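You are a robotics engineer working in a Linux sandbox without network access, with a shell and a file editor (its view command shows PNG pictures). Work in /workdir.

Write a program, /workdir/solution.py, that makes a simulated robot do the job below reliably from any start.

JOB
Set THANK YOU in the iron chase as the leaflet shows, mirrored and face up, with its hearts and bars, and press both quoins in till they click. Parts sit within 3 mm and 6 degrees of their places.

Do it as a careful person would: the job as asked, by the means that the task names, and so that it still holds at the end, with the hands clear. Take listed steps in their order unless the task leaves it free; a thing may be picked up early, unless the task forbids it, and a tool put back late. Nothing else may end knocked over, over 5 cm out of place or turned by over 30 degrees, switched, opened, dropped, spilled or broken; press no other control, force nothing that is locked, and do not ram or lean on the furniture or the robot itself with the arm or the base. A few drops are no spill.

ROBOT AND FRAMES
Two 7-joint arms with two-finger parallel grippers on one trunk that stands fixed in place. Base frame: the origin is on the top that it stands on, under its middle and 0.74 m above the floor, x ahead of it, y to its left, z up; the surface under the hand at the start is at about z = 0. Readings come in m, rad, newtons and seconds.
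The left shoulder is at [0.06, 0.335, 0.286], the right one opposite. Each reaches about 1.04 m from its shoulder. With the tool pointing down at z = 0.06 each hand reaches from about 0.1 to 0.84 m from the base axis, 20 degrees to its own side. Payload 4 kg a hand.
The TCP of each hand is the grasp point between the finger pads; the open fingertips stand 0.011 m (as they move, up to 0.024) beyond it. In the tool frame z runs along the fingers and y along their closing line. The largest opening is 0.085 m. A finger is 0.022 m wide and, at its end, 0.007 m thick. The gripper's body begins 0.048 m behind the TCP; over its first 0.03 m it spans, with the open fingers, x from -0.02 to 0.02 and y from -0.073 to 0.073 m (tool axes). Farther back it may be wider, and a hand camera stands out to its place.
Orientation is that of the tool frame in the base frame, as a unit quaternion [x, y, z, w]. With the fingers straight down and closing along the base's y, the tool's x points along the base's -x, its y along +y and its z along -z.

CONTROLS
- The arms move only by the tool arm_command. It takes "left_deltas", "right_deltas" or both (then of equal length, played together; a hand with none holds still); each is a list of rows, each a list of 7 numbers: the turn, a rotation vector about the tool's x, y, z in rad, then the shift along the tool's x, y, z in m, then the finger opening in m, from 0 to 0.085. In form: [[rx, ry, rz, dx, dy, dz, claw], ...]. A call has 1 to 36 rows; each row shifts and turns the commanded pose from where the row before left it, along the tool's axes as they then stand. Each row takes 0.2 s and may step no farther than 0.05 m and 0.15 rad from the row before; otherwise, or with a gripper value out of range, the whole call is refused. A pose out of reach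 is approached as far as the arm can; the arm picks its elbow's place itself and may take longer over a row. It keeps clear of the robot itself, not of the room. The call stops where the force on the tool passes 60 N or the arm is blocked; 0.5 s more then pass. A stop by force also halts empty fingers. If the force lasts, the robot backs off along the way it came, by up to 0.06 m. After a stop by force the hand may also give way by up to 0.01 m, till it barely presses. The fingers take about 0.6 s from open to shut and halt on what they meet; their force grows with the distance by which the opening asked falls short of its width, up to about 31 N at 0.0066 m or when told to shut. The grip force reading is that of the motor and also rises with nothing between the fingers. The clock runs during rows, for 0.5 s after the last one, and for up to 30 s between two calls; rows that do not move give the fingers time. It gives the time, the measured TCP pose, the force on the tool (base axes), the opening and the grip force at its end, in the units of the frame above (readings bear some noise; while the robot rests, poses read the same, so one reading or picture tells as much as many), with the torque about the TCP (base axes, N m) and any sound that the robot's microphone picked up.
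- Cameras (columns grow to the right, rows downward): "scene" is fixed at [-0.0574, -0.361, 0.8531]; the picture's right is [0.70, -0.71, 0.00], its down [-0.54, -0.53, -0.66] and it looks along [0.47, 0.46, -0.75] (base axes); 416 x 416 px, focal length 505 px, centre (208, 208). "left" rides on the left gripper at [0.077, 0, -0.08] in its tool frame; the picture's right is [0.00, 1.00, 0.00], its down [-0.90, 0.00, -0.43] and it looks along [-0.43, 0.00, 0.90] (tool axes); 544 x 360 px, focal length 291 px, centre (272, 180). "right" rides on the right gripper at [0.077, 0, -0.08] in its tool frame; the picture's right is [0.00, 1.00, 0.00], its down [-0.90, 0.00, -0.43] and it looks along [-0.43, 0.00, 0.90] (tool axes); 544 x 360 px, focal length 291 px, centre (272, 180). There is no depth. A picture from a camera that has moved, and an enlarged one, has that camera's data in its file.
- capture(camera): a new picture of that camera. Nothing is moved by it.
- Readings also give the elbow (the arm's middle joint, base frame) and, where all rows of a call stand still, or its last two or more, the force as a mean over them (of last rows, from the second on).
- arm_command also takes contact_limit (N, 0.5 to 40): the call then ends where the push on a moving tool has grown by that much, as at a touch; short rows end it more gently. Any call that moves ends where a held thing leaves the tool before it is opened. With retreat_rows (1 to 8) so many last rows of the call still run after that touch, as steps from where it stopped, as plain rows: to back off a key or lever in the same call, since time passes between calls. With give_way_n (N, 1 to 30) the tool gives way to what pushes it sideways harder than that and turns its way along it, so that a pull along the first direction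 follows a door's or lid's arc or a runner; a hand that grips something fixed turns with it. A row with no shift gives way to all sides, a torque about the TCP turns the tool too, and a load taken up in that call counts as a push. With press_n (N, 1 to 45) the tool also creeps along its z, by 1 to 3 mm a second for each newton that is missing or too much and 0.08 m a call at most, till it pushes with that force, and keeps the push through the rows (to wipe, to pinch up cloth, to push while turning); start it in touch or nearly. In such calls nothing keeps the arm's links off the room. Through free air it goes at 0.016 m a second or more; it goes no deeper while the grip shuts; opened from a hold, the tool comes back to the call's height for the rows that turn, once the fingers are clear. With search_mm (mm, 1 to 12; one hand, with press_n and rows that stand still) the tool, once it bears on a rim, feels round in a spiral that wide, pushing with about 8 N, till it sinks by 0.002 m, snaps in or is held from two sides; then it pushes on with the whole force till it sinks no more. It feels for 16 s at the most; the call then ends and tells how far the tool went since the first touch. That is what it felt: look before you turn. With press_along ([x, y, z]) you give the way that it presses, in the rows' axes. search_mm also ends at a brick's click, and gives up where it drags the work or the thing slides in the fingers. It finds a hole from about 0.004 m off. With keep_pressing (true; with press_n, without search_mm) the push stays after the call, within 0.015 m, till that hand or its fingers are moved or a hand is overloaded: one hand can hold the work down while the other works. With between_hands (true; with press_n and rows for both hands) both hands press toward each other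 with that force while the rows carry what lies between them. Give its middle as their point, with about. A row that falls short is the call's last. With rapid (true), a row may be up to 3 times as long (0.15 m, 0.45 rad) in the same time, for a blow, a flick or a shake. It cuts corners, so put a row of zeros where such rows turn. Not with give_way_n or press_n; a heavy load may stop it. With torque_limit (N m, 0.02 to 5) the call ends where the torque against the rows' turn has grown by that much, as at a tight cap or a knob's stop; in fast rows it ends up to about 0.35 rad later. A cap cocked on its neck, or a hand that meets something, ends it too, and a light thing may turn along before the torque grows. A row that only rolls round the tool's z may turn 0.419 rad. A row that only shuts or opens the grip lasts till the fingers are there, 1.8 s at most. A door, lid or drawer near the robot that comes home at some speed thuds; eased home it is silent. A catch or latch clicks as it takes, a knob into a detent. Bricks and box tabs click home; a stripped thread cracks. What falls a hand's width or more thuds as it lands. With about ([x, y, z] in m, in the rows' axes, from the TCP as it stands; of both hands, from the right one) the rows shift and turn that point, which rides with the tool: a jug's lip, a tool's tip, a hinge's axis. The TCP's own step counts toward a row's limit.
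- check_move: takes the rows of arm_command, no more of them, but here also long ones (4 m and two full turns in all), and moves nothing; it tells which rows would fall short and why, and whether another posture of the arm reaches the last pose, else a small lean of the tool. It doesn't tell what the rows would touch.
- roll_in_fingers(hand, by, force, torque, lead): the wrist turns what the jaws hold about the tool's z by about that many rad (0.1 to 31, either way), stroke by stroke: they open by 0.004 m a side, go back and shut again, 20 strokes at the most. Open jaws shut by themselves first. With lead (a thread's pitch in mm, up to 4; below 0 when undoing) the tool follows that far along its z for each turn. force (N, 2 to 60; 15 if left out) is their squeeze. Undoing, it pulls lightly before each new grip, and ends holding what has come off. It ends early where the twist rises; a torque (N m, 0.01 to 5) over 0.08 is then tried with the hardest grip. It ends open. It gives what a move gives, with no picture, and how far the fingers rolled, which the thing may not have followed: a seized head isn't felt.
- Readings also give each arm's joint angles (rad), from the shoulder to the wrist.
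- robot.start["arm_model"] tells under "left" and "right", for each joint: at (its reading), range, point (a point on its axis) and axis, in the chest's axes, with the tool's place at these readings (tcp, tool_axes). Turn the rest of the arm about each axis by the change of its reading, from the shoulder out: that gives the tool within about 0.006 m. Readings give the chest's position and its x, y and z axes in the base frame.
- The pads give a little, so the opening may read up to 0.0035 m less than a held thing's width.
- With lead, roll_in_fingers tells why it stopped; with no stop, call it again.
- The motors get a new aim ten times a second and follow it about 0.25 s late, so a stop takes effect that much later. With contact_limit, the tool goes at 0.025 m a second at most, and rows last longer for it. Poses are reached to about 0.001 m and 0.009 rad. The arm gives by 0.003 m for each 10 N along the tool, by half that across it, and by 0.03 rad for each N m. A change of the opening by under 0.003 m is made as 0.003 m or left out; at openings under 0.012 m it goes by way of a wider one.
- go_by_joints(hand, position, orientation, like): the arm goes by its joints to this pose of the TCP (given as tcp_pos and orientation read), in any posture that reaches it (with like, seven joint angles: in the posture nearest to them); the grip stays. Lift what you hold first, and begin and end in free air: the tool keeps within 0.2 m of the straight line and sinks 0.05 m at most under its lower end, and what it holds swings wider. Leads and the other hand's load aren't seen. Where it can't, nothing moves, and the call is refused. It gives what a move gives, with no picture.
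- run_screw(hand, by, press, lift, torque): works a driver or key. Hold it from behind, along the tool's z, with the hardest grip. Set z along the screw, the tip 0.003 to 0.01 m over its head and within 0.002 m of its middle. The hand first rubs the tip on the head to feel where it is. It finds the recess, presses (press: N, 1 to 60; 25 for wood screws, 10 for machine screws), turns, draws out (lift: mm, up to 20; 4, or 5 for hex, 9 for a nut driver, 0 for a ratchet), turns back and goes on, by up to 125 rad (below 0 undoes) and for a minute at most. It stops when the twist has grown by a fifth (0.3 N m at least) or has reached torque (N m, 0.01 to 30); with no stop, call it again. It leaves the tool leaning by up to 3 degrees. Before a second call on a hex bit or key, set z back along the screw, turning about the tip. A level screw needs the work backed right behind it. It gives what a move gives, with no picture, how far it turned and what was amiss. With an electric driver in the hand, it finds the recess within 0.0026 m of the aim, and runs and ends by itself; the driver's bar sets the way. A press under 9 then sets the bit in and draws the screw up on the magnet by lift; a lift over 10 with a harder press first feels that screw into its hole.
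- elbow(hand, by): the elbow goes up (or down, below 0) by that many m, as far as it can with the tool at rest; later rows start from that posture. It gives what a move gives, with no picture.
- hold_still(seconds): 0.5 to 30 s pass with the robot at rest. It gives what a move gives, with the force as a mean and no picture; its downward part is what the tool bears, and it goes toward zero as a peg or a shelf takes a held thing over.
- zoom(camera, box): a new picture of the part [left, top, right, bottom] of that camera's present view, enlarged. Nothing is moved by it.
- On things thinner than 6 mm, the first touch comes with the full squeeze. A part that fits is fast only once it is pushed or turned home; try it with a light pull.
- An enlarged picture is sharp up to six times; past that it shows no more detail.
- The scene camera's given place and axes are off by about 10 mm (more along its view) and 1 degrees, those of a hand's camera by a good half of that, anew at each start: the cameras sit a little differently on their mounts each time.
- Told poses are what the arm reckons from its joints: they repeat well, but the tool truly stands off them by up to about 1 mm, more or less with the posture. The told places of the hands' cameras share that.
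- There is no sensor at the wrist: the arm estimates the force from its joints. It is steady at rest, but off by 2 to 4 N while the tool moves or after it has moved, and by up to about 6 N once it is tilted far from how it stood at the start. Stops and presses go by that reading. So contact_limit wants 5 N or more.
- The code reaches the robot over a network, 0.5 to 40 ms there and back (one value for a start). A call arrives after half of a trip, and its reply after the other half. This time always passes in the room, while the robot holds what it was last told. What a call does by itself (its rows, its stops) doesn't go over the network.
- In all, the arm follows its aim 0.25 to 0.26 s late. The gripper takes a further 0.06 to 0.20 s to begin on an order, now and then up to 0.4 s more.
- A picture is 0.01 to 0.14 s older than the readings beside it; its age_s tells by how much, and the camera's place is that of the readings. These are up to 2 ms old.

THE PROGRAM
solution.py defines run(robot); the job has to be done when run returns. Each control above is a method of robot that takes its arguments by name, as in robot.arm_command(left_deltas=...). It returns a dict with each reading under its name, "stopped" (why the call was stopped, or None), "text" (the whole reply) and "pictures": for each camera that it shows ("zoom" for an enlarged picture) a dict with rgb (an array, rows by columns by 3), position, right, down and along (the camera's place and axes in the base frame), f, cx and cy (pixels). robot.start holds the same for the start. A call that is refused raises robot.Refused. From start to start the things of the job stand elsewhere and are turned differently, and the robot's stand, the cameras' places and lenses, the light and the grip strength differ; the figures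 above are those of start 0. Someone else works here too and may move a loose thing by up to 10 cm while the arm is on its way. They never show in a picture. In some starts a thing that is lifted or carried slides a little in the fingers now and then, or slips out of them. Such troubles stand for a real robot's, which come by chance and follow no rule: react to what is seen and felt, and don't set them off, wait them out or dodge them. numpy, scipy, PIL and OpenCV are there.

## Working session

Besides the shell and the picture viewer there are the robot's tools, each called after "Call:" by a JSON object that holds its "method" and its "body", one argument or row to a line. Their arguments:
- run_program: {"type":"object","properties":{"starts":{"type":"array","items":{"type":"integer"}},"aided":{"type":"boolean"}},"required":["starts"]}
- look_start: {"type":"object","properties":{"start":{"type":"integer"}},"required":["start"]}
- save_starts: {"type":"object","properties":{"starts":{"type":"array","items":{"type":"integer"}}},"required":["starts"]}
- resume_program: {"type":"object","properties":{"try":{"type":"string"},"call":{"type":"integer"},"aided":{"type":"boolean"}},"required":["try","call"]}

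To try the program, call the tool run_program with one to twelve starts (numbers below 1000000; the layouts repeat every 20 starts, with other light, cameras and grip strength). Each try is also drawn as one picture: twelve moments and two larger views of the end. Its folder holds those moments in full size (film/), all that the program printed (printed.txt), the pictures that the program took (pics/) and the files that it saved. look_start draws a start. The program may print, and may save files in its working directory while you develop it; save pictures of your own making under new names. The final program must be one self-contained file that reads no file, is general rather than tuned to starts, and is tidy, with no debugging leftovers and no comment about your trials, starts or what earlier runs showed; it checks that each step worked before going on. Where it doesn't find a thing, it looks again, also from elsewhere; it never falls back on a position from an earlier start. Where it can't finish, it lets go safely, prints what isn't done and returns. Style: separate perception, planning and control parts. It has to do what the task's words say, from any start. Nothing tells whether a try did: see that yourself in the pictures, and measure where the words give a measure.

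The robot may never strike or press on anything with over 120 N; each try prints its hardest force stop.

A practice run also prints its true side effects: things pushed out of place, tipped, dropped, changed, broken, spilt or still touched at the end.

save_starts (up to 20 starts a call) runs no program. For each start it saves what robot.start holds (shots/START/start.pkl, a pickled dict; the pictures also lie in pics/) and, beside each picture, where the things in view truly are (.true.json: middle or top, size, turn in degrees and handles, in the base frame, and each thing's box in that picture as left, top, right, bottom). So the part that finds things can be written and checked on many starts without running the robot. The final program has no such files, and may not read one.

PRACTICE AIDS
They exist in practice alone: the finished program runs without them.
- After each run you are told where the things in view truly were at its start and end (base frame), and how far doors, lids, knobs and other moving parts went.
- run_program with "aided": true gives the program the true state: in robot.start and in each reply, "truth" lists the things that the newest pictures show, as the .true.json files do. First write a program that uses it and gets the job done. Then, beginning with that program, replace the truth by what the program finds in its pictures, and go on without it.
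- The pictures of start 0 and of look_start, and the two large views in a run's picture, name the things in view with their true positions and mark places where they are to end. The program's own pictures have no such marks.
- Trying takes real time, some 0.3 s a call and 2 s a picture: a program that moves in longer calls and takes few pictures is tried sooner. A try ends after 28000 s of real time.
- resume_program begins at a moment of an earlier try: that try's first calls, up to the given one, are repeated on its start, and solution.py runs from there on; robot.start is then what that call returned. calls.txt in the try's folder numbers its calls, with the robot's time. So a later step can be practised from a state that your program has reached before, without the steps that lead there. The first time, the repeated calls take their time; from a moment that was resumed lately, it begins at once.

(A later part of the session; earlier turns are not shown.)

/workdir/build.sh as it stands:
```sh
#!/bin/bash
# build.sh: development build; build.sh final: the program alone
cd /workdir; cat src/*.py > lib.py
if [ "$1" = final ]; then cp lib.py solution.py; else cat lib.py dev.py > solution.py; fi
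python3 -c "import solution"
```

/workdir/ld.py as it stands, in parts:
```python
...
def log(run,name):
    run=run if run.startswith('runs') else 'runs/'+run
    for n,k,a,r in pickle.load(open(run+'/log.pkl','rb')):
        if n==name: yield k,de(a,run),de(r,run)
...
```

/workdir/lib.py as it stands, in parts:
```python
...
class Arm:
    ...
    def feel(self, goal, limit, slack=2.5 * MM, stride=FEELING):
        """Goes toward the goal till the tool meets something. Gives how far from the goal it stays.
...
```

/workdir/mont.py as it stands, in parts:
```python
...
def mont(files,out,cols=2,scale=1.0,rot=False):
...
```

```bash
cd /workdir
./build.sh; cat > s17.py <<'E'
from ld import *
import sys
ims=[];n=0
for run in sorted(glob.glob('runs/023_*')):
  for k,a,t in log(run,'fallen'):
    print(n,run[-6:],a[0].name,t['centre'],t['yaw'],t['tilt'],t['foot_top_z'],len(a[2]));n+=1
    if not a[0].face and a[0].material!='wood' and t['tilt']>10: ims+=[v.raw[...,::-1] for v in a[2][1:5]]
mont(ims[:24],'v/m.png',4,0.6)
E
python3 s17.py
```

```text
0 start0 steel quoin [0.122, -0.152, 0.01] -22.0 0 [0.0, 0.02] 5
1 start0 brass quoin [0.376, -0.144, 0.015] 1.0 36 [0.0, 0.03] 5
2 start0 long bar [0.54, 0.413, 0.006] 11.0 90 [0.0, 0.012] 5
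3 start0 side bar [0.569, -0.443, 0.008] 29.0 180 [0.0, 0.015] 5
4 start0 O [0.378, 0.009, 0.021] -159.0 90 [0.008, 0.033] 5
5 start0 Y [0.267, 0.138, 0.016] -94.0 90 [0.005, 0.027] 5
6 start0 A [0.381, -0.185, 0.017] -39.0 0 [0.005, 0.028] 5
7 start0 U [0.24, 0.095, 0.012] -105.0 180 [0.0, 0.023] 5
8 start0 heart [0.265, -0.263, 0.014] 152.0 90 [0.005, 0.024] 5
9 start0 T [0.317, 0.219, 0.017] 154.0 180 [0.005, 0.028] 5
10 start0 K [0.34, 0.094, 0.013] 34.0 90 [0.0, 0.025] 5
11 start5 steel quoin [0.149, -0.042, 0.01] -162.0 0 [0.0, 0.02] 5
12 start5 side bar [0.092, -0.236, 0.008] -55.0 180 [0.0, 0.015] 5
13 start5 brass quoin [0.279, 0.024, 0.01] 67.0 180 [0.0, 0.02] 5
14 start5 long bar [0.5, -0.473, 0.008] 143.0 0 [0.0, 0.015] 5
15 start5 O [0.386, 0.014, 0.019] 85.0 90 [0.008, 0.031] 5
16 start5 heart [0.541, -0.383, 0.012] 142.0 180 [0.0, 0.023] 5
17 start5 T [0.344, -0.06, 0.032] -135.0 0 [0.02, 0.043] 5
18 start5 K [0.131, 0.178, 0.013] -178.0 90 [0.0, 0.025] 5
19 start5 H [0.525, -0.153, 0.012] -107.0 0 [0.0, 0.023] 5
20 start5 A [0.255, 0.298, 0.012] 114.0 180 [0.0, 0.023] 5
21 start5 U [0.302, -0.228, 0.017] 158.0 0 [0.005, 0.028] 5
22 start6 long bar [0.23, -0.217, 0.008] 85.0 0 [0.0, 0.015] 5
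23 start6 side bar [0.396, 0.114, 0.018] -103.0 0 [0.01, 0.025] 5
24 start6 long bar [0.107, 0.222, 0.008] -101.0 0 [0.0, 0.015] 5
25 start6 O [0.366, -0.231, 0.016] -143.0 90 [0.005, 0.028] 5
26 start6 Y [0.119, -0.013, 0.013] -163.0 90 [0.0, 0.025] 5
27 start6 N [0.442, -0.141, 0.02] -93.0 82 [0.008, 0.032] 5
28 start6 T [0.474, -0.177, 0.014] -99.0 90 [0.005, 0.023] 5
29 start6 K [0.384, -0.026, 0.02] 165.0 0 [0.008, 0.031] 5
30 start6 heart [0.224, 0.202, 0.013] 96.0 90 [0.0, 0.025] 5
31 start6 U [0.416, 0.045, 0.032] 173.0 0 [0.02, 0.043] 5
32 start8 long bar [0.105, -0.161, 0.008] -102.0 0 [0.0, 0.015] 5
33 start8 side bar [0.466, -0.213, 0.008] -158.0 180 [0.0, 0.015] 5
34 start8 brass quoin [0.194, -0.002, 0.012] 78.0 90 [0.0, 0.023] 5
35 start8 steel quoin [0.318, 0.127, 0.017] 151.0 66 [0.002, 0.031] 5
36 start8 U [0.247, -0.015, 0.01] -179.0 90 [0.0, 0.02] 5
37 start8 N [0.17, -0.109, 0.011] 71.0 90 [0.0, 0.021] 5
38 start8 Y [0.211, -0.306, 0.013] -55.0 90 [0.0, 0.025] 5
39 start8 O [0.387, -0.275, 0.018] -126.0 90 [0.005, 0.03] 5
40 start8 H [0.152, -0.171, 0.013] -176.0 90 [0.0, 0.025] 5
41 start8 heart [0.416, -0.255, 0.017] 82.0 91 [0.005, 0.03] 5
```

View /workdir/v/m.png

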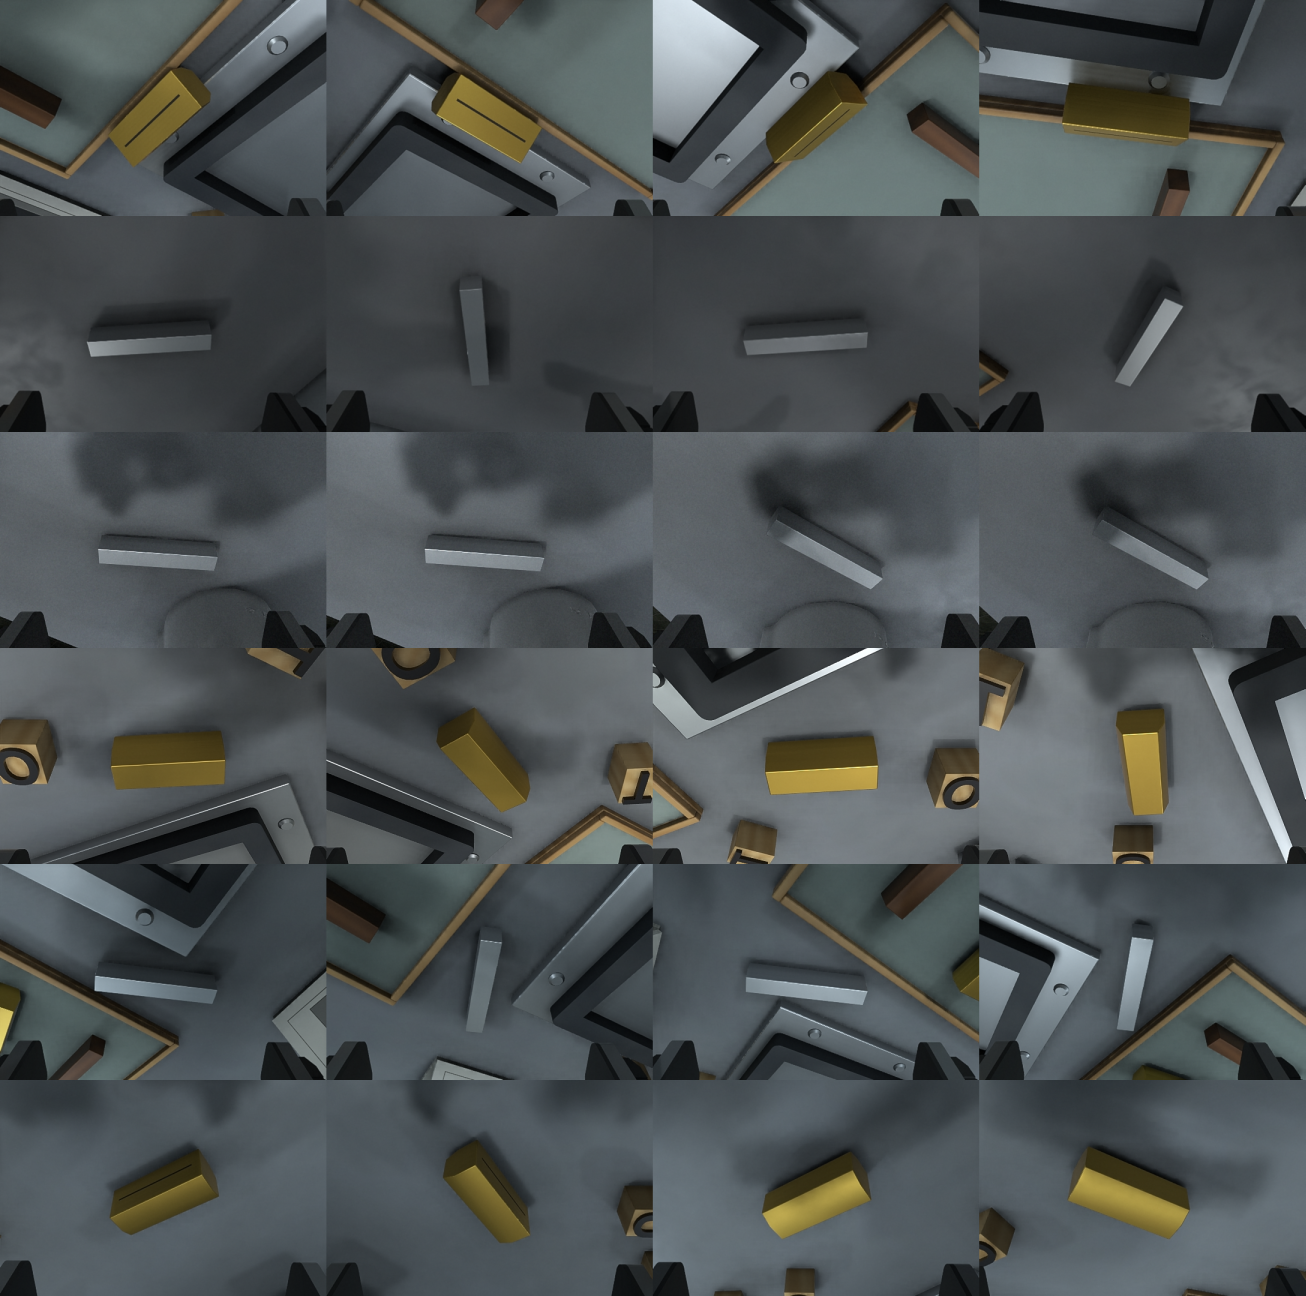

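```bash
cd /workdir && wc -l src/* dev.py && cat build.sh
```

```text
  154 src/a_head.py
  148 src/b_model.py
  301 src/c_vision.py
  284 src/d_find.py
  387 src/e_plan.py
  126 src/f_control.py
  373 src/g_job.py
   82 dev.py
 1855 total
#!/bin/bash
# build.sh: development build; build.sh final: the program alone
cd /workdir; cat src/*.py > lib.py
if [ "$1" = final ]; then cp lib.py solution.py; else cat lib.py dev.py > solution.py; fi
python3 -c "import solution"
```

```bash
cd /workdir && cat src/a_head.py src/b_model.py src/c_vision.py
```

```text
"""Sets THANK YOU, mirrored, in the iron chase and locks it with both quoins.

The parts of this file: geometry, what is known of the things, perception, planning, control, the job.
"""
from collections import Counter
from dataclasses import dataclass, replace
from functools import cached_property, lru_cache
from itertools import combinations, islice, product

import cv2
import numpy as np
from scipy import ndimage
from scipy.optimize import least_squares
from scipy.spatial.transform import Rotation

# ================================================================ geometry

MM = 0.001
AXES = np.eye(3)
UP = AXES[2]
CORNERS = np.array(list(product((-0.5, 0.5), repeat=3)))


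def wrap(angle, period=2 * np.pi):
    return (angle + period / 2) % period - period / 2


def turn(rotvec):
    return Rotation.from_rotvec(rotvec).as_matrix()


def rotvec_of(matrix):
    return Rotation.from_matrix(matrix).as_rotvec()


def spin(yaw):
    c, s = np.cos(yaw), np.sin(yaw)
    return np.array([[c, -s, 0.0], [s, c, 0.0], [0.0, 0.0, 1.0]])


def length(vectors):
    return np.linalg.norm(vectors, axis=-1)


def unit(vectors):
    return vectors / np.maximum(length(vectors), 1e-12)[..., None]


@dataclass(frozen=True, eq=False)
class Pose:
    """A place and a set of axes (the columns of R)."""
    p: np.ndarray
    R: np.ndarray

    def out(self, local):
        return np.asarray(local) @ self.R.T + self.p

    def into(self, points):
        return (np.asarray(points) - self.p) @ self.R

    def __matmul__(self, other):
        return Pose(self.out(other.p), self.R @ other.R)

    def inverse(self):
        return Pose(-self.p @ self.R, self.R.T)

    def shifted(self, by):
        return Pose(self.p + by, self.R)

    def turned(self, by):
        return Pose(self.p, self.R @ by)

    def at_height(self, z):
        return Pose(np.array([self.p[0], self.p[1], z]), self.R)

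    def apart(self, other):
        """The distance between the two, seen from above."""
        return length(self.p[:2] - other.p[:2])

    def angle_to(self, other):
        return length(rotvec_of(self.R.T @ other.R))

    @property
    def yaw(self):
        return float(np.arctan2(self.R[1, 0], self.R[0, 0]))

    @property
    def tilt(self):
        return float(np.arccos(np.clip(self.R[2, 2], -1, 1)))


def level(x, y, z, yaw=0.0):
    return Pose(np.array([x, y, z], float), spin(yaw))


@dataclass(frozen=True, eq=False)
class Box:
    pose: Pose
    size: np.ndarray

    @property
    def corners(self):
        return self.pose.out(CORNERS * self.size)

    def grown(self, margin):
        return Box(self.pose, self.size + 2 * margin)

    def distance(self, points):
        """How far the points lie outside it; below zero inside."""
        beyond = np.abs(self.pose.into(points)) - self.size / 2
        return length(np.maximum(beyond, 0)) + np.minimum(beyond.max(-1), 0)

    def hides(self, eye, points):
        """Whether it stands between the eye and each point."""
        origin = self.pose.into(eye)
        rays = self.pose.into(points) - origin + 1e-9
        ends = np.array([(side * self.size / 2 - origin) / rays for side in (-1, 1)])
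        enter, leave = ends.min(0).max(-1), ends.max(0).min(-1)
        return (enter < leave) & (leave > 0) & (enter < 1)


@dataclass(frozen=True, eq=False)
class Solid:
    """Many boxes as one thing: their middles, axes and half sizes."""
    p: np.ndarray
    R: np.ndarray
    half: np.ndarray

    @classmethod
    def of(cls, boxes):
        return cls(*(np.array(column) for column in zip(*((b.pose.p, b.pose.R, b.size / 2) for b in boxes))))

    def at(self, pose):
        return Solid(pose.out(self.p), pose.R @ self.R, self.half)

    def gap(self, other, enough=0.02):
        """How far the two are apart at the least (separating axes); zero or less where they meet."""
        offsets = other.p - self.p[:, None]
        beyond = np.abs(np.einsum("ijk,jkl->ijl", offsets, other.R)) - other.half
        i, j = np.nonzero(beyond.max(-1) - length(self.half)[:, None] < enough)
        mine, theirs = self.R[i].transpose(0, 2, 1), other.R[j].transpose(0, 2, 1)
        ways = np.hstack([mine, theirs, unit(np.cross(mine[:, :, None], theirs[:, None])).reshape(-1, 9, 3)])
        apart = (np.abs(ways @ offsets[i, j, :, None]) - np.abs(ways @ self.R[i]) @ self.half[i, :, None]
                 - np.abs(ways @ other.R[j]) @ other.half[j, :, None])
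        return float(apart.max(1).min(initial=enough))


def box_between(low, high, frame=level(0, 0, 0)):
    low, high = np.array(low, float), np.array(high, float)
    return Box(frame @ level(*(low + high) / 2), np.abs(high - low))


def rectangle(long, wide):
    return np.array([[1, 1], [-1, 1], [-1, -1], [1, -1]]) * [long / 2, wide / 2]


# ================================================================ what is known of the things
#
# The chase and all parts have the axes of the finished forme as the robot faces it: x to the right, y away, z up.

FLOOR, TRAY_FLOOR, TRAY_RIM = 8 * MM, 5 * MM, 10 * MM      # above the table; FLOOR is the chase's bed
CHASE_INSIDE, CHASE_PLATE = np.array([138.5, 99.9]) * MM, np.array([216, 149]) * MM
WALL, WALL_HEIGHT = 15 * MM, 12 * MM
RELIEF = 2.3 * MM                                          # of a letter above its block
TOLERANCE, ANGLE_TOLERANCE = 3 * MM, np.radians(6)         # by which a part may miss its place
LEAFLET, LEAFLET_SLOPE = np.array([0.42, 0.297]), np.radians(62)


@dataclass(frozen=True, eq=False)
class Kind:
    name: str
    size: np.ndarray
    material: str
    face: tuple = ()            # outlines of a block's raised letter
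    symmetric: bool = True      # the same after half a turn
    slotted: bool = False       # only the side with the slot may be up


def type_block(name, width, face, symmetric=False):
    """The face is given as corners in tenths of a millimetre, with a slash before a hole."""
    outlines = [np.array([xy.split(",") for xy in outline.split()], float) * MM / 10 for outline in face.split("/")]
    return Kind(name, np.array([width, 25.4, 21.1]) * MM, "type", tuple(outlines), symmetric)


BLOCKS = {kind.name: kind for kind in (
    type_block("heart", 18.5, "0,-69 15,-50 65,-1 77,21 77,44 67,63 47,75 20,73 0,50 -20,73 -47,75 -67,63 -77,44 "
                              "-77,21 -65,-1 -15,-50"),
    type_block("A", 21.9, "-55,-110 -37,-55 37,-55 55,-110 95,-110 23,110 -23,110 -95,-110 / -25,-18 0,68 25,-18"),
    type_block("E", 17.1, "70,110 -64,110 -64,75 34,75 34,20 -56,20 -56,-16 34,-16 34,-75 -70,-75 -70,-110 70,-110"),
    type_block("H", 20.5, "87,110 45,110 45,23 -45,23 -45,110 -87,110 -87,-110 -45,-110 -45,-16 45,-16 45,-110 "
                          "87,-110"),
    type_block("K", 19.6, "-39,-110 24,-7 45,-28 45,-110 83,-110 83,110 45,110 45,17 -34,110 -76,110 -1,18 -83,-110"),
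    type_block("N", 21.1, "-38,-110 50,52 50,-110 90,-110 90,110 38,110 -50,-52 -50,110 -90,110 -90,-110", True),
    type_block("O", 22.5, "96,21 87,58 68,85 41,104 0,110 -41,104 -68,85 -87,58 -96,21 -96,-21 -87,-58 -68,-85 "
                          "-41,-104 0,-110 41,-104 68,-85 87,-58 96,-21 / 56,-17 49,-45 31,-69 0,-78 -31,-69 -49,-45 "
                          "-56,-17 -56,17 -49,45 -31,69 0,78 31,69 49,45 56,17", True),
    type_block("R", 19.2, "-39,-110 3,-26 43,-26 43,-110 80,-110 80,110 -25,110 -49,100 -63,84 -72,55 -69,24 -60,1 "
                          "-35,-20 -80,-110 / -34,31 -35,51 -27,69 -8,75 43,75 43,11 -10,11 -25,17"),
    type_block("S", 17.5, "43,-102 62,-84 73,-52 40,-46 30,-67 0,-78 -24,-74 -37,-61 -38,-40 -26,-24 35,-5 51,7 63,26 "
                          "64,59 58,83 40,101 -6,110 -40,103 -56,92 -67,57 -36,51 -21,75 9,78 29,67 31,43 14,29 "
                          "-33,14 -59,-1 -72,-28 -72,-58 -63,-85 -47,-101 -22,-110 15,-110", True),
    type_block("T", 18.0, "18,-110 18,75 73,75 73,110 -73,110 -73,75 -18,75 -18,-110"),
    type_block("U", 20.1, "0,-112 36,-105 65,-88 85,-48 85,110 44,110 44,-40 30,-69 0,-78 -30,-69 -44,-40 -44,110 "
                          "-85,110 -85,-48 -65,-88 -36,-105"),
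    type_block("Y", 21.5, "21,-19 92,110 48,110 0,19 -48,110 -92,110 -21,-19 -21,-110 21,-110"))}
LONG_BAR = Kind("long bar", np.array([101.2, 12, 14.8]) * MM, "wood")
SIDE_BAR = Kind("side bar", np.array([11.9, 74.8, 14.8]) * MM, "steel")
BRASS_QUOIN = Kind("brass quoin", np.array([55.6, 22.8, 20]) * MM, "brass", slotted=True)
STEEL_QUOIN = Kind("steel quoin", np.array([22.8, 39.8, 20]) * MM, "steel", slotted=True)
FURNITURE = (LONG_BAR, SIDE_BAR, BRASS_QUOIN, STEEL_QUOIN)


@dataclass(frozen=True, eq=False)
class Part:
    """A part, the pose of its body's middle, and how surely it was seen there (0 to 1)."""
    kind: Kind
    pose: Pose
    sure: float = 1.0

    @property
    def box(self):
        relief = RELIEF if self.kind.face else 0.0
        return Box(self.pose @ level(0, 0, relief / 2), self.kind.size + UP * relief)

    @property
    def foot(self):
        return self.box.corners[:, 2].min()

    @property
    def upright(self):
        return self.pose.tilt < 0.12

    def at(self, pose):
        return replace(self, pose=pose)

    def resting_at(self, height):
        return self.at(self.pose.shifted(UP * (height - self.foot)))


@dataclass(frozen=True, eq=False)
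class Slot:
    """Where a part belongs in the chase."""
    kind: Kind
    pose: Pose


def lay_out_forme():
    """The slots in the order of the leaflet's steps, packed into the far left corner."""
    slots = []
    left, far = CHASE_INSIDE * [-0.5, 0.5]

    def put(kind, x, y):
        slots.append(Slot(kind, level(x + kind.size[0] / 2, y - kind.size[1] / 2, kind.size[2] / 2)))

    y = far
    for row in (("K", "N", "A", "H", "T"), ("heart", "U", "O", "Y", "heart")):
        for kind, x in zip(map(BLOCKS.get, row), np.cumsum([left] + [BLOCKS[name].size[0] for name in row])):
            put(kind, x, y)
        y -= BLOCKS["K"].size[1]
        put(LONG_BAR, left, y)
        y -= LONG_BAR.size[1]
    x = left + LONG_BAR.size[0]
    put(SIDE_BAR, x, far)
    x += SIDE_BAR.size[0]
    put(BRASS_QUOIN, left + 51.4 * MM - BRASS_QUOIN.size[0] / 2, (y - far + BRASS_QUOIN.size[1]) / 2)
    put(STEEL_QUOIN, (x - left - STEEL_QUOIN.size[0]) / 2, far - 38 * MM + STEEL_QUOIN.size[1] / 2)
    return slots


FORME = lay_out_forme()

# The hand, in the tool's axes.
OPEN = 0.085
PAD, TIP, FINGER = 22 * MM, 6.4 * MM, 12.2 * MM     # a finger's width; its thickness at the tip and farther up
TIP_LENGTH = 6.5 * MM
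WRIST = 0.31                                        # from the TCP back to the wrist's bend
LENS_TILT = np.arcsin(0.43)
LENS = Pose(np.array([0.077, 0.0, -0.08]), turn([0, -LENS_TILT, 0]) @ spin(np.pi / 2))


def tip_reach(opening):
    """How far the fingertips stand beyond the TCP."""
    return float(np.interp(opening, [0.025, 0.04, 0.06, 0.085], [0.024, 0.0225, 0.019, 0.011]))


def finger_boxes(opening):
    tip, inner = tip_reach(opening), opening / 2
    return [box_between((-PAD / 2, side * inner, tip - back), (PAD / 2, side * (inner + thick), tip - front))
            for side in (-1, 1) for thick, front, back in ((TIP, 0, TIP_LENGTH), (FINGER, TIP_LENGTH, 0.04))]


def linkage_boxes(opening):
    inner, wide = opening / 2, 0.052 + opening / 4
    return [box for side in (-1, 1) for box in (
        box_between((-0.014, side * inner, -0.04), (0.014, side * (inner + 0.03), tip_reach(opening) - 0.04)),
        box_between((-0.02, side * inner, -0.08), (0.02, side * wide, -0.04)))]


HAND_BODY = [box_between((-0.03, -0.04, -0.08), (0.03, 0.04, -0.05)),
             box_between((-0.043, -0.043, -WRIST), (0.043, 0.043, -0.08)),
             box_between((0.043, -0.025, -0.11), (0.097, 0.025, -0.075)),
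             box_between((0.043, -0.048, -0.185), (0.09, 0.048, -0.145))]


# ================================================================ perception: pictures and edges

BRIGHT, YELLOW, RED = np.array([[0.5, 0.5, 0], [0, 1, -1], [1, -1, 0]], np.float32)     # weights of R, G and B
SHIFT_AND_YAW, WITH_HEIGHT, ALL_WAYS = np.eye(6)[[0, 1, 5]], np.eye(6)[[0, 1, 2, 5]], np.eye(6)


class Camera:
    """What has been learnt about a hand's camera: how it truly sits, and its colour cast."""

    def __init__(self):
        self.mount = level(0, 0, 0)
        self.white = np.ones(3, np.float32)


class View:
    """One picture with the geometry to go between its pixels and the base frame."""

    def __init__(self, picture, camera, tool, opening, datum=level(0, 0, 0)):
        u, _, vt = np.linalg.svd(np.array([picture["right"], picture["down"], picture["along"]]).T)
        self.told = datum @ Pose(np.array(picture["position"], float), u @ vt)
        self.camera, self.tool, self.opening, self.raw = camera, tool, opening, picture["rgb"]
        self.f, self.centre = picture["f"], np.array([picture["cx"], picture["cy"]])
        self.size, self.copies = np.array(self.raw.shape[1::-1]), {}

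    @property
    def pose(self):
        return self.told @ self.camera.mount

    def blurred(self, sigma):
        sigma = max(round(sigma * 2) / 2, 0.6)
        if sigma not in self.copies:
            self.copies[sigma] = cv2.GaussianBlur(self.raw.astype(np.float32), (0, 0), sigma)
        return self.copies[sigma]

    @cached_property
    def clear(self):
        """The pixels that the hand's own fingers leave free."""
        mask = np.ones(self.raw.shape[:2], np.uint8)
        for box in finger_boxes(self.opening) + linkage_boxes(self.opening):
            hull = cv2.convexHull(self.project(self.tool.out(box.corners)).astype(np.int32))
            cv2.fillConvexPoly(mask, hull, 0)
        return mask > 0

    def project(self, points, pose=None):
        local = (pose or self.pose).into(points)
        return local[..., :2] / np.maximum(local[..., 2:], MM) * self.f + self.centre

    def pixel_size(self, points):
        return np.maximum(self.pose.into(points)[..., 2], MM) / self.f

    def shows(self, pixels, margin=2):
        within = np.all((pixels > margin) & (pixels < self.size - margin), axis=-1)
        at = np.clip(pixels, 0, self.size - 1).astype(int)
        return within & self.clear[at[..., 1], at[..., 0]]

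    def share_of(self, points):
        return float(self.shows(self.project(points)).mean())

    def colours_at(self, pixels, sigma=0.0):
        """White-balanced colours at a two-dimensional array of pixel positions."""
        at = np.clip(pixels - 0.5, -1e4, 1e4).astype(np.float32)
        colours = cv2.remap(self.blurred(sigma), at[..., 0], at[..., 1], cv2.INTER_CUBIC, None, cv2.BORDER_REPLICATE)
        return np.maximum(colours, 0) / self.camera.white

    def plan(self, frame, half, cell):
        """The picture laid flat on the frame's x-y plane (x along columns, y along rows), and where it is valid."""
        nx, ny = (int(round(h / cell)) for h in half)
        grid = np.zeros((2 * ny + 1, 2 * nx + 1, 3))
        grid[..., 0], grid[..., 1] = np.meshgrid(np.arange(-nx, nx + 1), np.arange(-ny, ny + 1))
        pixels = self.project(frame.out(grid * cell))
        return self.colours_at(pixels, 0.4 * cell / self.pixel_size(frame.p)), self.shows(pixels)

    def ground(self, pixel, height):
        """The point at that height which the pixel shows."""
        ray = self.pose.R @ np.r_[(pixel - self.centre) / self.f, 1]
        return self.pose.p + ray * (height - self.pose.p[2]) / min(ray[2], -0.2)


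def neutral_colour(views):
    """The colour that the grey table takes in these views, scaled to a mean of one."""
    pixels = np.vstack([v.raw[::4, ::4][v.clear[::4, ::4]] for v in views]) + 1.0
    pixels = pixels[pixels.mean(1) > np.percentile(pixels.mean(1), 20)]
    return np.median(pixels / pixels.mean(1, keepdims=True), axis=0).astype(np.float32)


def box_means(image, size, cell):
    """For every pixel, the image's mean over a box of this size (m) round it."""
    return cv2.blur(image, tuple(2 * int(s / cell / 2) + 1 for s in size))


def at_offset(image, offset, cell):
    """For every pixel, the image's value this far (m) from it."""
    return np.roll(image, [-int(round(o / cell)) for o in offset], axis=(1, 0))


def peaks(scores, least, spacing):
    """The (row, column) of the local maxima over that score, the highest first."""
    found = np.argwhere((scores == ndimage.maximum_filter(scores, spacing)) & (scores > least))
    return found[np.argsort(-scores[tuple(found.T)])]


class Edges:
    """Points on a thing's edges, each with its edge's number and direction and the way out across it.

    The tone is the colour that grows across an edge on the way out; without one, any change counts.
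    """

    def __init__(self, segments, tone, spacing=1.5 * MM):
        rows = [(start + (end - start) * share, unit(end - start), outward, side)
                for side, (start, end, outward) in enumerate(segments)
                for share in np.linspace(0, 1, max(int(length(end - start) / spacing), 2) + 1)[1:-1]]
        self.points, self.along, self.outward, self.sides = map(np.array, zip(*rows))
        self.tone = tone

    def seen_from(self, eye):
        """Where the points lie for an eye at this place (in the thing's axes), and which of them it sees."""
        return self.points, np.ones(len(self.points), bool)


class Prism(Edges):
    """Upright walls on closed outlines, whose inside lies to their left.

    A dark prism shows only as a silhouette, so its foot is seen where a wall faces the eye.
    """

    def __init__(self, outlines, top, tone, dark_down_to=None, spacing=1.5 * MM):
        rims = [np.c_[outline, np.full(len(outline), top)] for outline in outlines]
        super().__init__([(a, b, np.cross(unit(b - a), UP)) for rim in rims for a, b in zip(rim, np.roll(rim, -1, axis=0))],
                         tone, spacing)
        self.top, self.depth = top, 0.0 if dark_down_to is None else top - dark_down_to

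    def seen_from(self, eye):
        facing = np.sum((eye - self.points) * self.outward, axis=1) > 0
        return self.points - np.outer(facing, UP * self.depth), np.full(len(facing), eye[2] > self.top)


@dataclass
class Trace:
    """A prism's points and the edges found for them in one view."""
    view: View
    prism: Prism
    points: np.ndarray
    pixels: np.ndarray
    normals: np.ndarray
    pixel_size: np.ndarray
    seen: np.ndarray
    weights: np.ndarray

    def errors(self, pose, eye=None):
        """How far the points lie off their edges, in mm."""
        off = self.view.project(pose.out(self.points), eye) - self.pixels
        return np.sum(off * self.normals, axis=1) * self.pixel_size / MM

    def hits(self, pose):
        return self.weights * np.exp(-(self.errors(pose) / (0.45 + 0.4 * self.pixel_size / MM)) ** 2)


def trace_edges(view, prism, pose, reach, screens=()):
    """Seeks each of the prism's edges in the view, within reach (m) of where the pose puts it."""
    points, seen = prism.seen_from(pose.into(view.pose.p))
    placed = pose.out(points)
    pixels, pixel_size = view.project(placed), view.pixel_size(placed)
    normals = unit(view.project(placed + MM * prism.along @ pose.R.T) - pixels)[:, ::-1] * [1, -1]
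    normals *= np.sign(np.sum((view.project(placed + MM * prism.outward @ pose.R.T) - pixels) * normals, 1))[:, None]
    grain = max(0.3 * MM / np.median(pixel_size), 1.0)
    span = float(np.clip(reach / np.median(pixel_size), 2 * grain, 60))
    steps, stride = np.linspace(-span, span, 2 * int(1.5 * span / grain) + 3, retstep=True)
    colours = view.colours_at(pixels[:, None] + normals[:, None] * steps[:, None], 0.6 * grain)
    slope = np.gradient(colours, stride / grain, axis=1) / (colours.mean((1, 2), keepdims=True) + 30)
    slope = np.sqrt(np.mean(slope ** 2, axis=2)) if prism.tone is None else slope @ prism.tone
    best = np.clip(np.argmax(slope * np.exp(-0.7 * (steps / span) ** 2), axis=1), 1, len(steps) - 2)
    before, peak, after = (slope[np.arange(len(best)), best + k] for k in (-1, 0, 1))
    nudge = (before - after) / np.minimum(2 * (before - 2 * peak + after), -1e-9)
    seen = seen & view.shows(pixels, 1 + span)
    for screen in screens:
        seen &= ~screen.hides(view.pose.p, placed)
    offset = steps[best] + stride * np.clip(nudge, -1.5, 1.5)
    weights = np.clip(peak / 0.03, 0, 1) * (np.abs(nudge) < 1.5) * seen
    return Trace(view, prism, points, pixels + normals * offset[:, None], normals, pixel_size, seen, weights)


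def nudged(pose, change):
    """The pose shifted by change[:3] (mm) and turned by change[3:] (0.02 rad), both in the base's axes."""
    return Pose(pose.p + MM * change[:3], turn(0.02 * change[3:]) @ pose.R)


def fit_edges(views, prisms, pose, reaches, ways=SHIFT_AND_YAW, screens=()):
    """Moves the pose, in the given ways, till the prisms' edges lie on those of the views. Gives it and the traces."""
    for reach in reaches:
        traces = [trace_edges(view, prism, pose, reach * MM, screens) for view in views for prism in prisms]
        weights = np.concatenate([t.weights / (0.5 + t.pixel_size / MM) for t in traces]) ** 2
        errors, *others = (np.concatenate([t.errors(moved) for t in traces])
                           for moved in [pose] + [nudged(pose, way) for way in ways])
        slopes, change = (np.array(others) - errors).T, np.zeros(len(ways))
        for _ in range(6):
            trusted = slopes.T * weights / (1 + ((errors + slopes @ change) / (0.3 * reach)) ** 2)
            change = np.linalg.solve(trusted @ slopes + 0.02 * np.eye(len(ways)), -trusted @ errors)
        pose = nudged(pose, change @ ways)
    return pose, traces


def support(traces, pose, side=None):
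    """The share of the points in view (all, or those of one side) that lie on a clear edge; a half if none is."""
    hits = np.concatenate([t.hits(pose)[t.seen & ((t.prism.sides == side) | (side is None))] for t in traces])
    return float((hits.sum() + 0.5) / (len(hits) + 1))


# ================================================================ perception: the chase, the cameras, the leaflet

CHASE_FRAME = Prism((rectangle(*(CHASE_INSIDE + 2 * WALL)), rectangle(*CHASE_INSIDE)[::-1]), WALL_HEIGHT, BRIGHT,
                    dark_down_to=0.0, spacing=6 * MM)
LEAFLET_SHEET = Prism((rectangle(*LEAFLET),), 0.0, -BRIGHT, spacing=25 * MM)
FACING_ROBOT = -np.pi / 2


def chase_scores(view, frame, half, cell):
    """For each place in the frame's plane: how much darker a chase's walls are there than what borders them."""
    colours, valid = view.plan(frame, half, cell)
    flat = np.log(colours.mean(2) + 8)
    scores = np.zeros_like(flat)
    for axis in (0, 1):
        order = slice(None, None, 1 - 2 * axis)
        means = box_means(flat, (7 * MM, 25 * MM)[order], cell)
        for side, run in product((-1, 1), np.array([-0.38, 0.0, 0.38]) * CHASE_INSIDE[1 - axis]):
            wall, inner, outer = (at_offset(means, (side * (CHASE_INSIDE[axis] / 2 + off), run)[order], cell)
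                                  for off in (WALL / 2, -9 * MM, WALL + 8 * MM))
            contrast = np.minimum(inner, outer + 0.2) - wall
            seen = at_offset(valid, (side * (CHASE_INSIDE[axis] / 2 + WALL), run)[order], cell)
            scores += np.sign(contrast) * np.sqrt(np.abs(contrast)) * seen
    return scores


def match_chase(view, around, half, yaws, cell=2 * MM):
    """The best place for the chase in one view, within half (m) of a pose."""
    best, found = -np.inf, around
    for yaw in yaws:
        frame = level(*around.p[:2], FLOOR + WALL_HEIGHT, around.yaw + yaw)
        rim = int(0.1 / cell)
        scores = cv2.GaussianBlur(chase_scores(view, frame, (half + 0.1, half + 0.1), cell), (0, 0), 1.5)
        scores = scores[rim:-rim, rim:-rim]
        row, column = np.unravel_index(scores.argmax(), scores.shape)
        if scores.max() > best:
            place = frame.out(np.r_[(np.array([column, row]) - len(scores) // 2) * cell, 0])
            best, found = scores.max(), level(*place[:2], FLOOR, frame.yaw)
    return found


def find_chase(view):
    """The chase as this one view shows it, or None."""
    ahead = level(*view.ground(view.centre, FLOOR), FACING_ROBOT)
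    rough = match_chase(view, ahead, 0.3, np.radians(np.arange(-48, 49, 6)), 3 * MM)
    pose, traces = fit_edges([view], [CHASE_FRAME], rough, (7, 5, 3, 1.5, 1), WITH_HEIGHT)
    found = support(traces, pose) * traces[0].seen.mean() > 0.6 and abs(pose.p[2] - FLOOR) < 0.025
    return pose.at_height(FLOOR) if found else None


def calibrate(camera, views, chase):
    """Finds the camera's mount and the chase together, from views of it from several sides. Gives the chase."""
    traces = []
    for view in views:
        rough = match_chase(view, chase, 0.03, [0.0])
        pose, (trace,) = fit_edges([view], [CHASE_FRAME], rough, (6, 4, 2.5, 1.5), WITH_HEIGHT)
        if support([trace], pose) > 0.5 and trace.seen.mean() > 0.6:
            traces.append(trace)
    if len(traces) < 4:
        return None
    for reach in (1.5, 0.8, 0.8):
        def moved(change):
            mount = camera.mount @ Pose(MM * change[:3], turn(0.005 * change[3:6]))
            return mount, nudged(chase, change[6:] @ SHIFT_AND_YAW)

        def errors(change):
            mount, pose = moved(change)
            return np.concatenate([t.errors(pose, t.view.told @ mount) * t.weights for t in traces])
        camera.mount, chase = moved(least_squares(errors, np.zeros(9), loss="soft_l1", f_scale=0.3).x)
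        traces = [trace_edges(view, CHASE_FRAME, chase, reach * MM) for view in views]
    return chase if support(traces, chase) > 0.6 else None


def leaflet_at(foot):
    """The pose of the leaflet's sheet when the middle of its lower edge lies there."""
    return foot.turned(turn([LEAFLET_SLOPE, 0, 0])) @ level(0, LEAFLET[1] / 2, 0)


def find_leaflet(views, chase):
    """The pose of the leaflet's sheet, which stands somewhere behind the chase; or None."""
    places = chase.at_height(0).out([(x, y, 0) for x in np.arange(-0.3, 0.3, 0.012) for y in np.arange(0.05, 0.4, 0.01)])
    best, rough = -np.inf, None
    for yaw in chase.yaw + np.radians(np.arange(-20, 21, 4)):
        sheet, scores = leaflet_at(level(0, 0, 0, yaw)), np.zeros(len(places))
        for view in views:
            inner, outer = (view.project(places[:, None] + sheet.out(LEAFLET_SHEET.points + off * LEAFLET_SHEET.outward))
                            for off in (-0.008, 0.014))
            contrast = np.log((view.colours_at(inner).mean(2) + 8) / (view.colours_at(outer).mean(2) + 8))
            scores += np.sum(np.clip(contrast, -0.3, 0.3) * view.shows(inner) * view.shows(outer), axis=1)
        if scores.max() > best:
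            best, rough = scores.max(), sheet.shifted(places[scores.argmax()])
    pose, traces = fit_edges(views, [LEAFLET_SHEET], rough, (15, 10, 6, 4))
    return pose if sum(t.hits(pose).sum() for t in traces) > 15 else None
```

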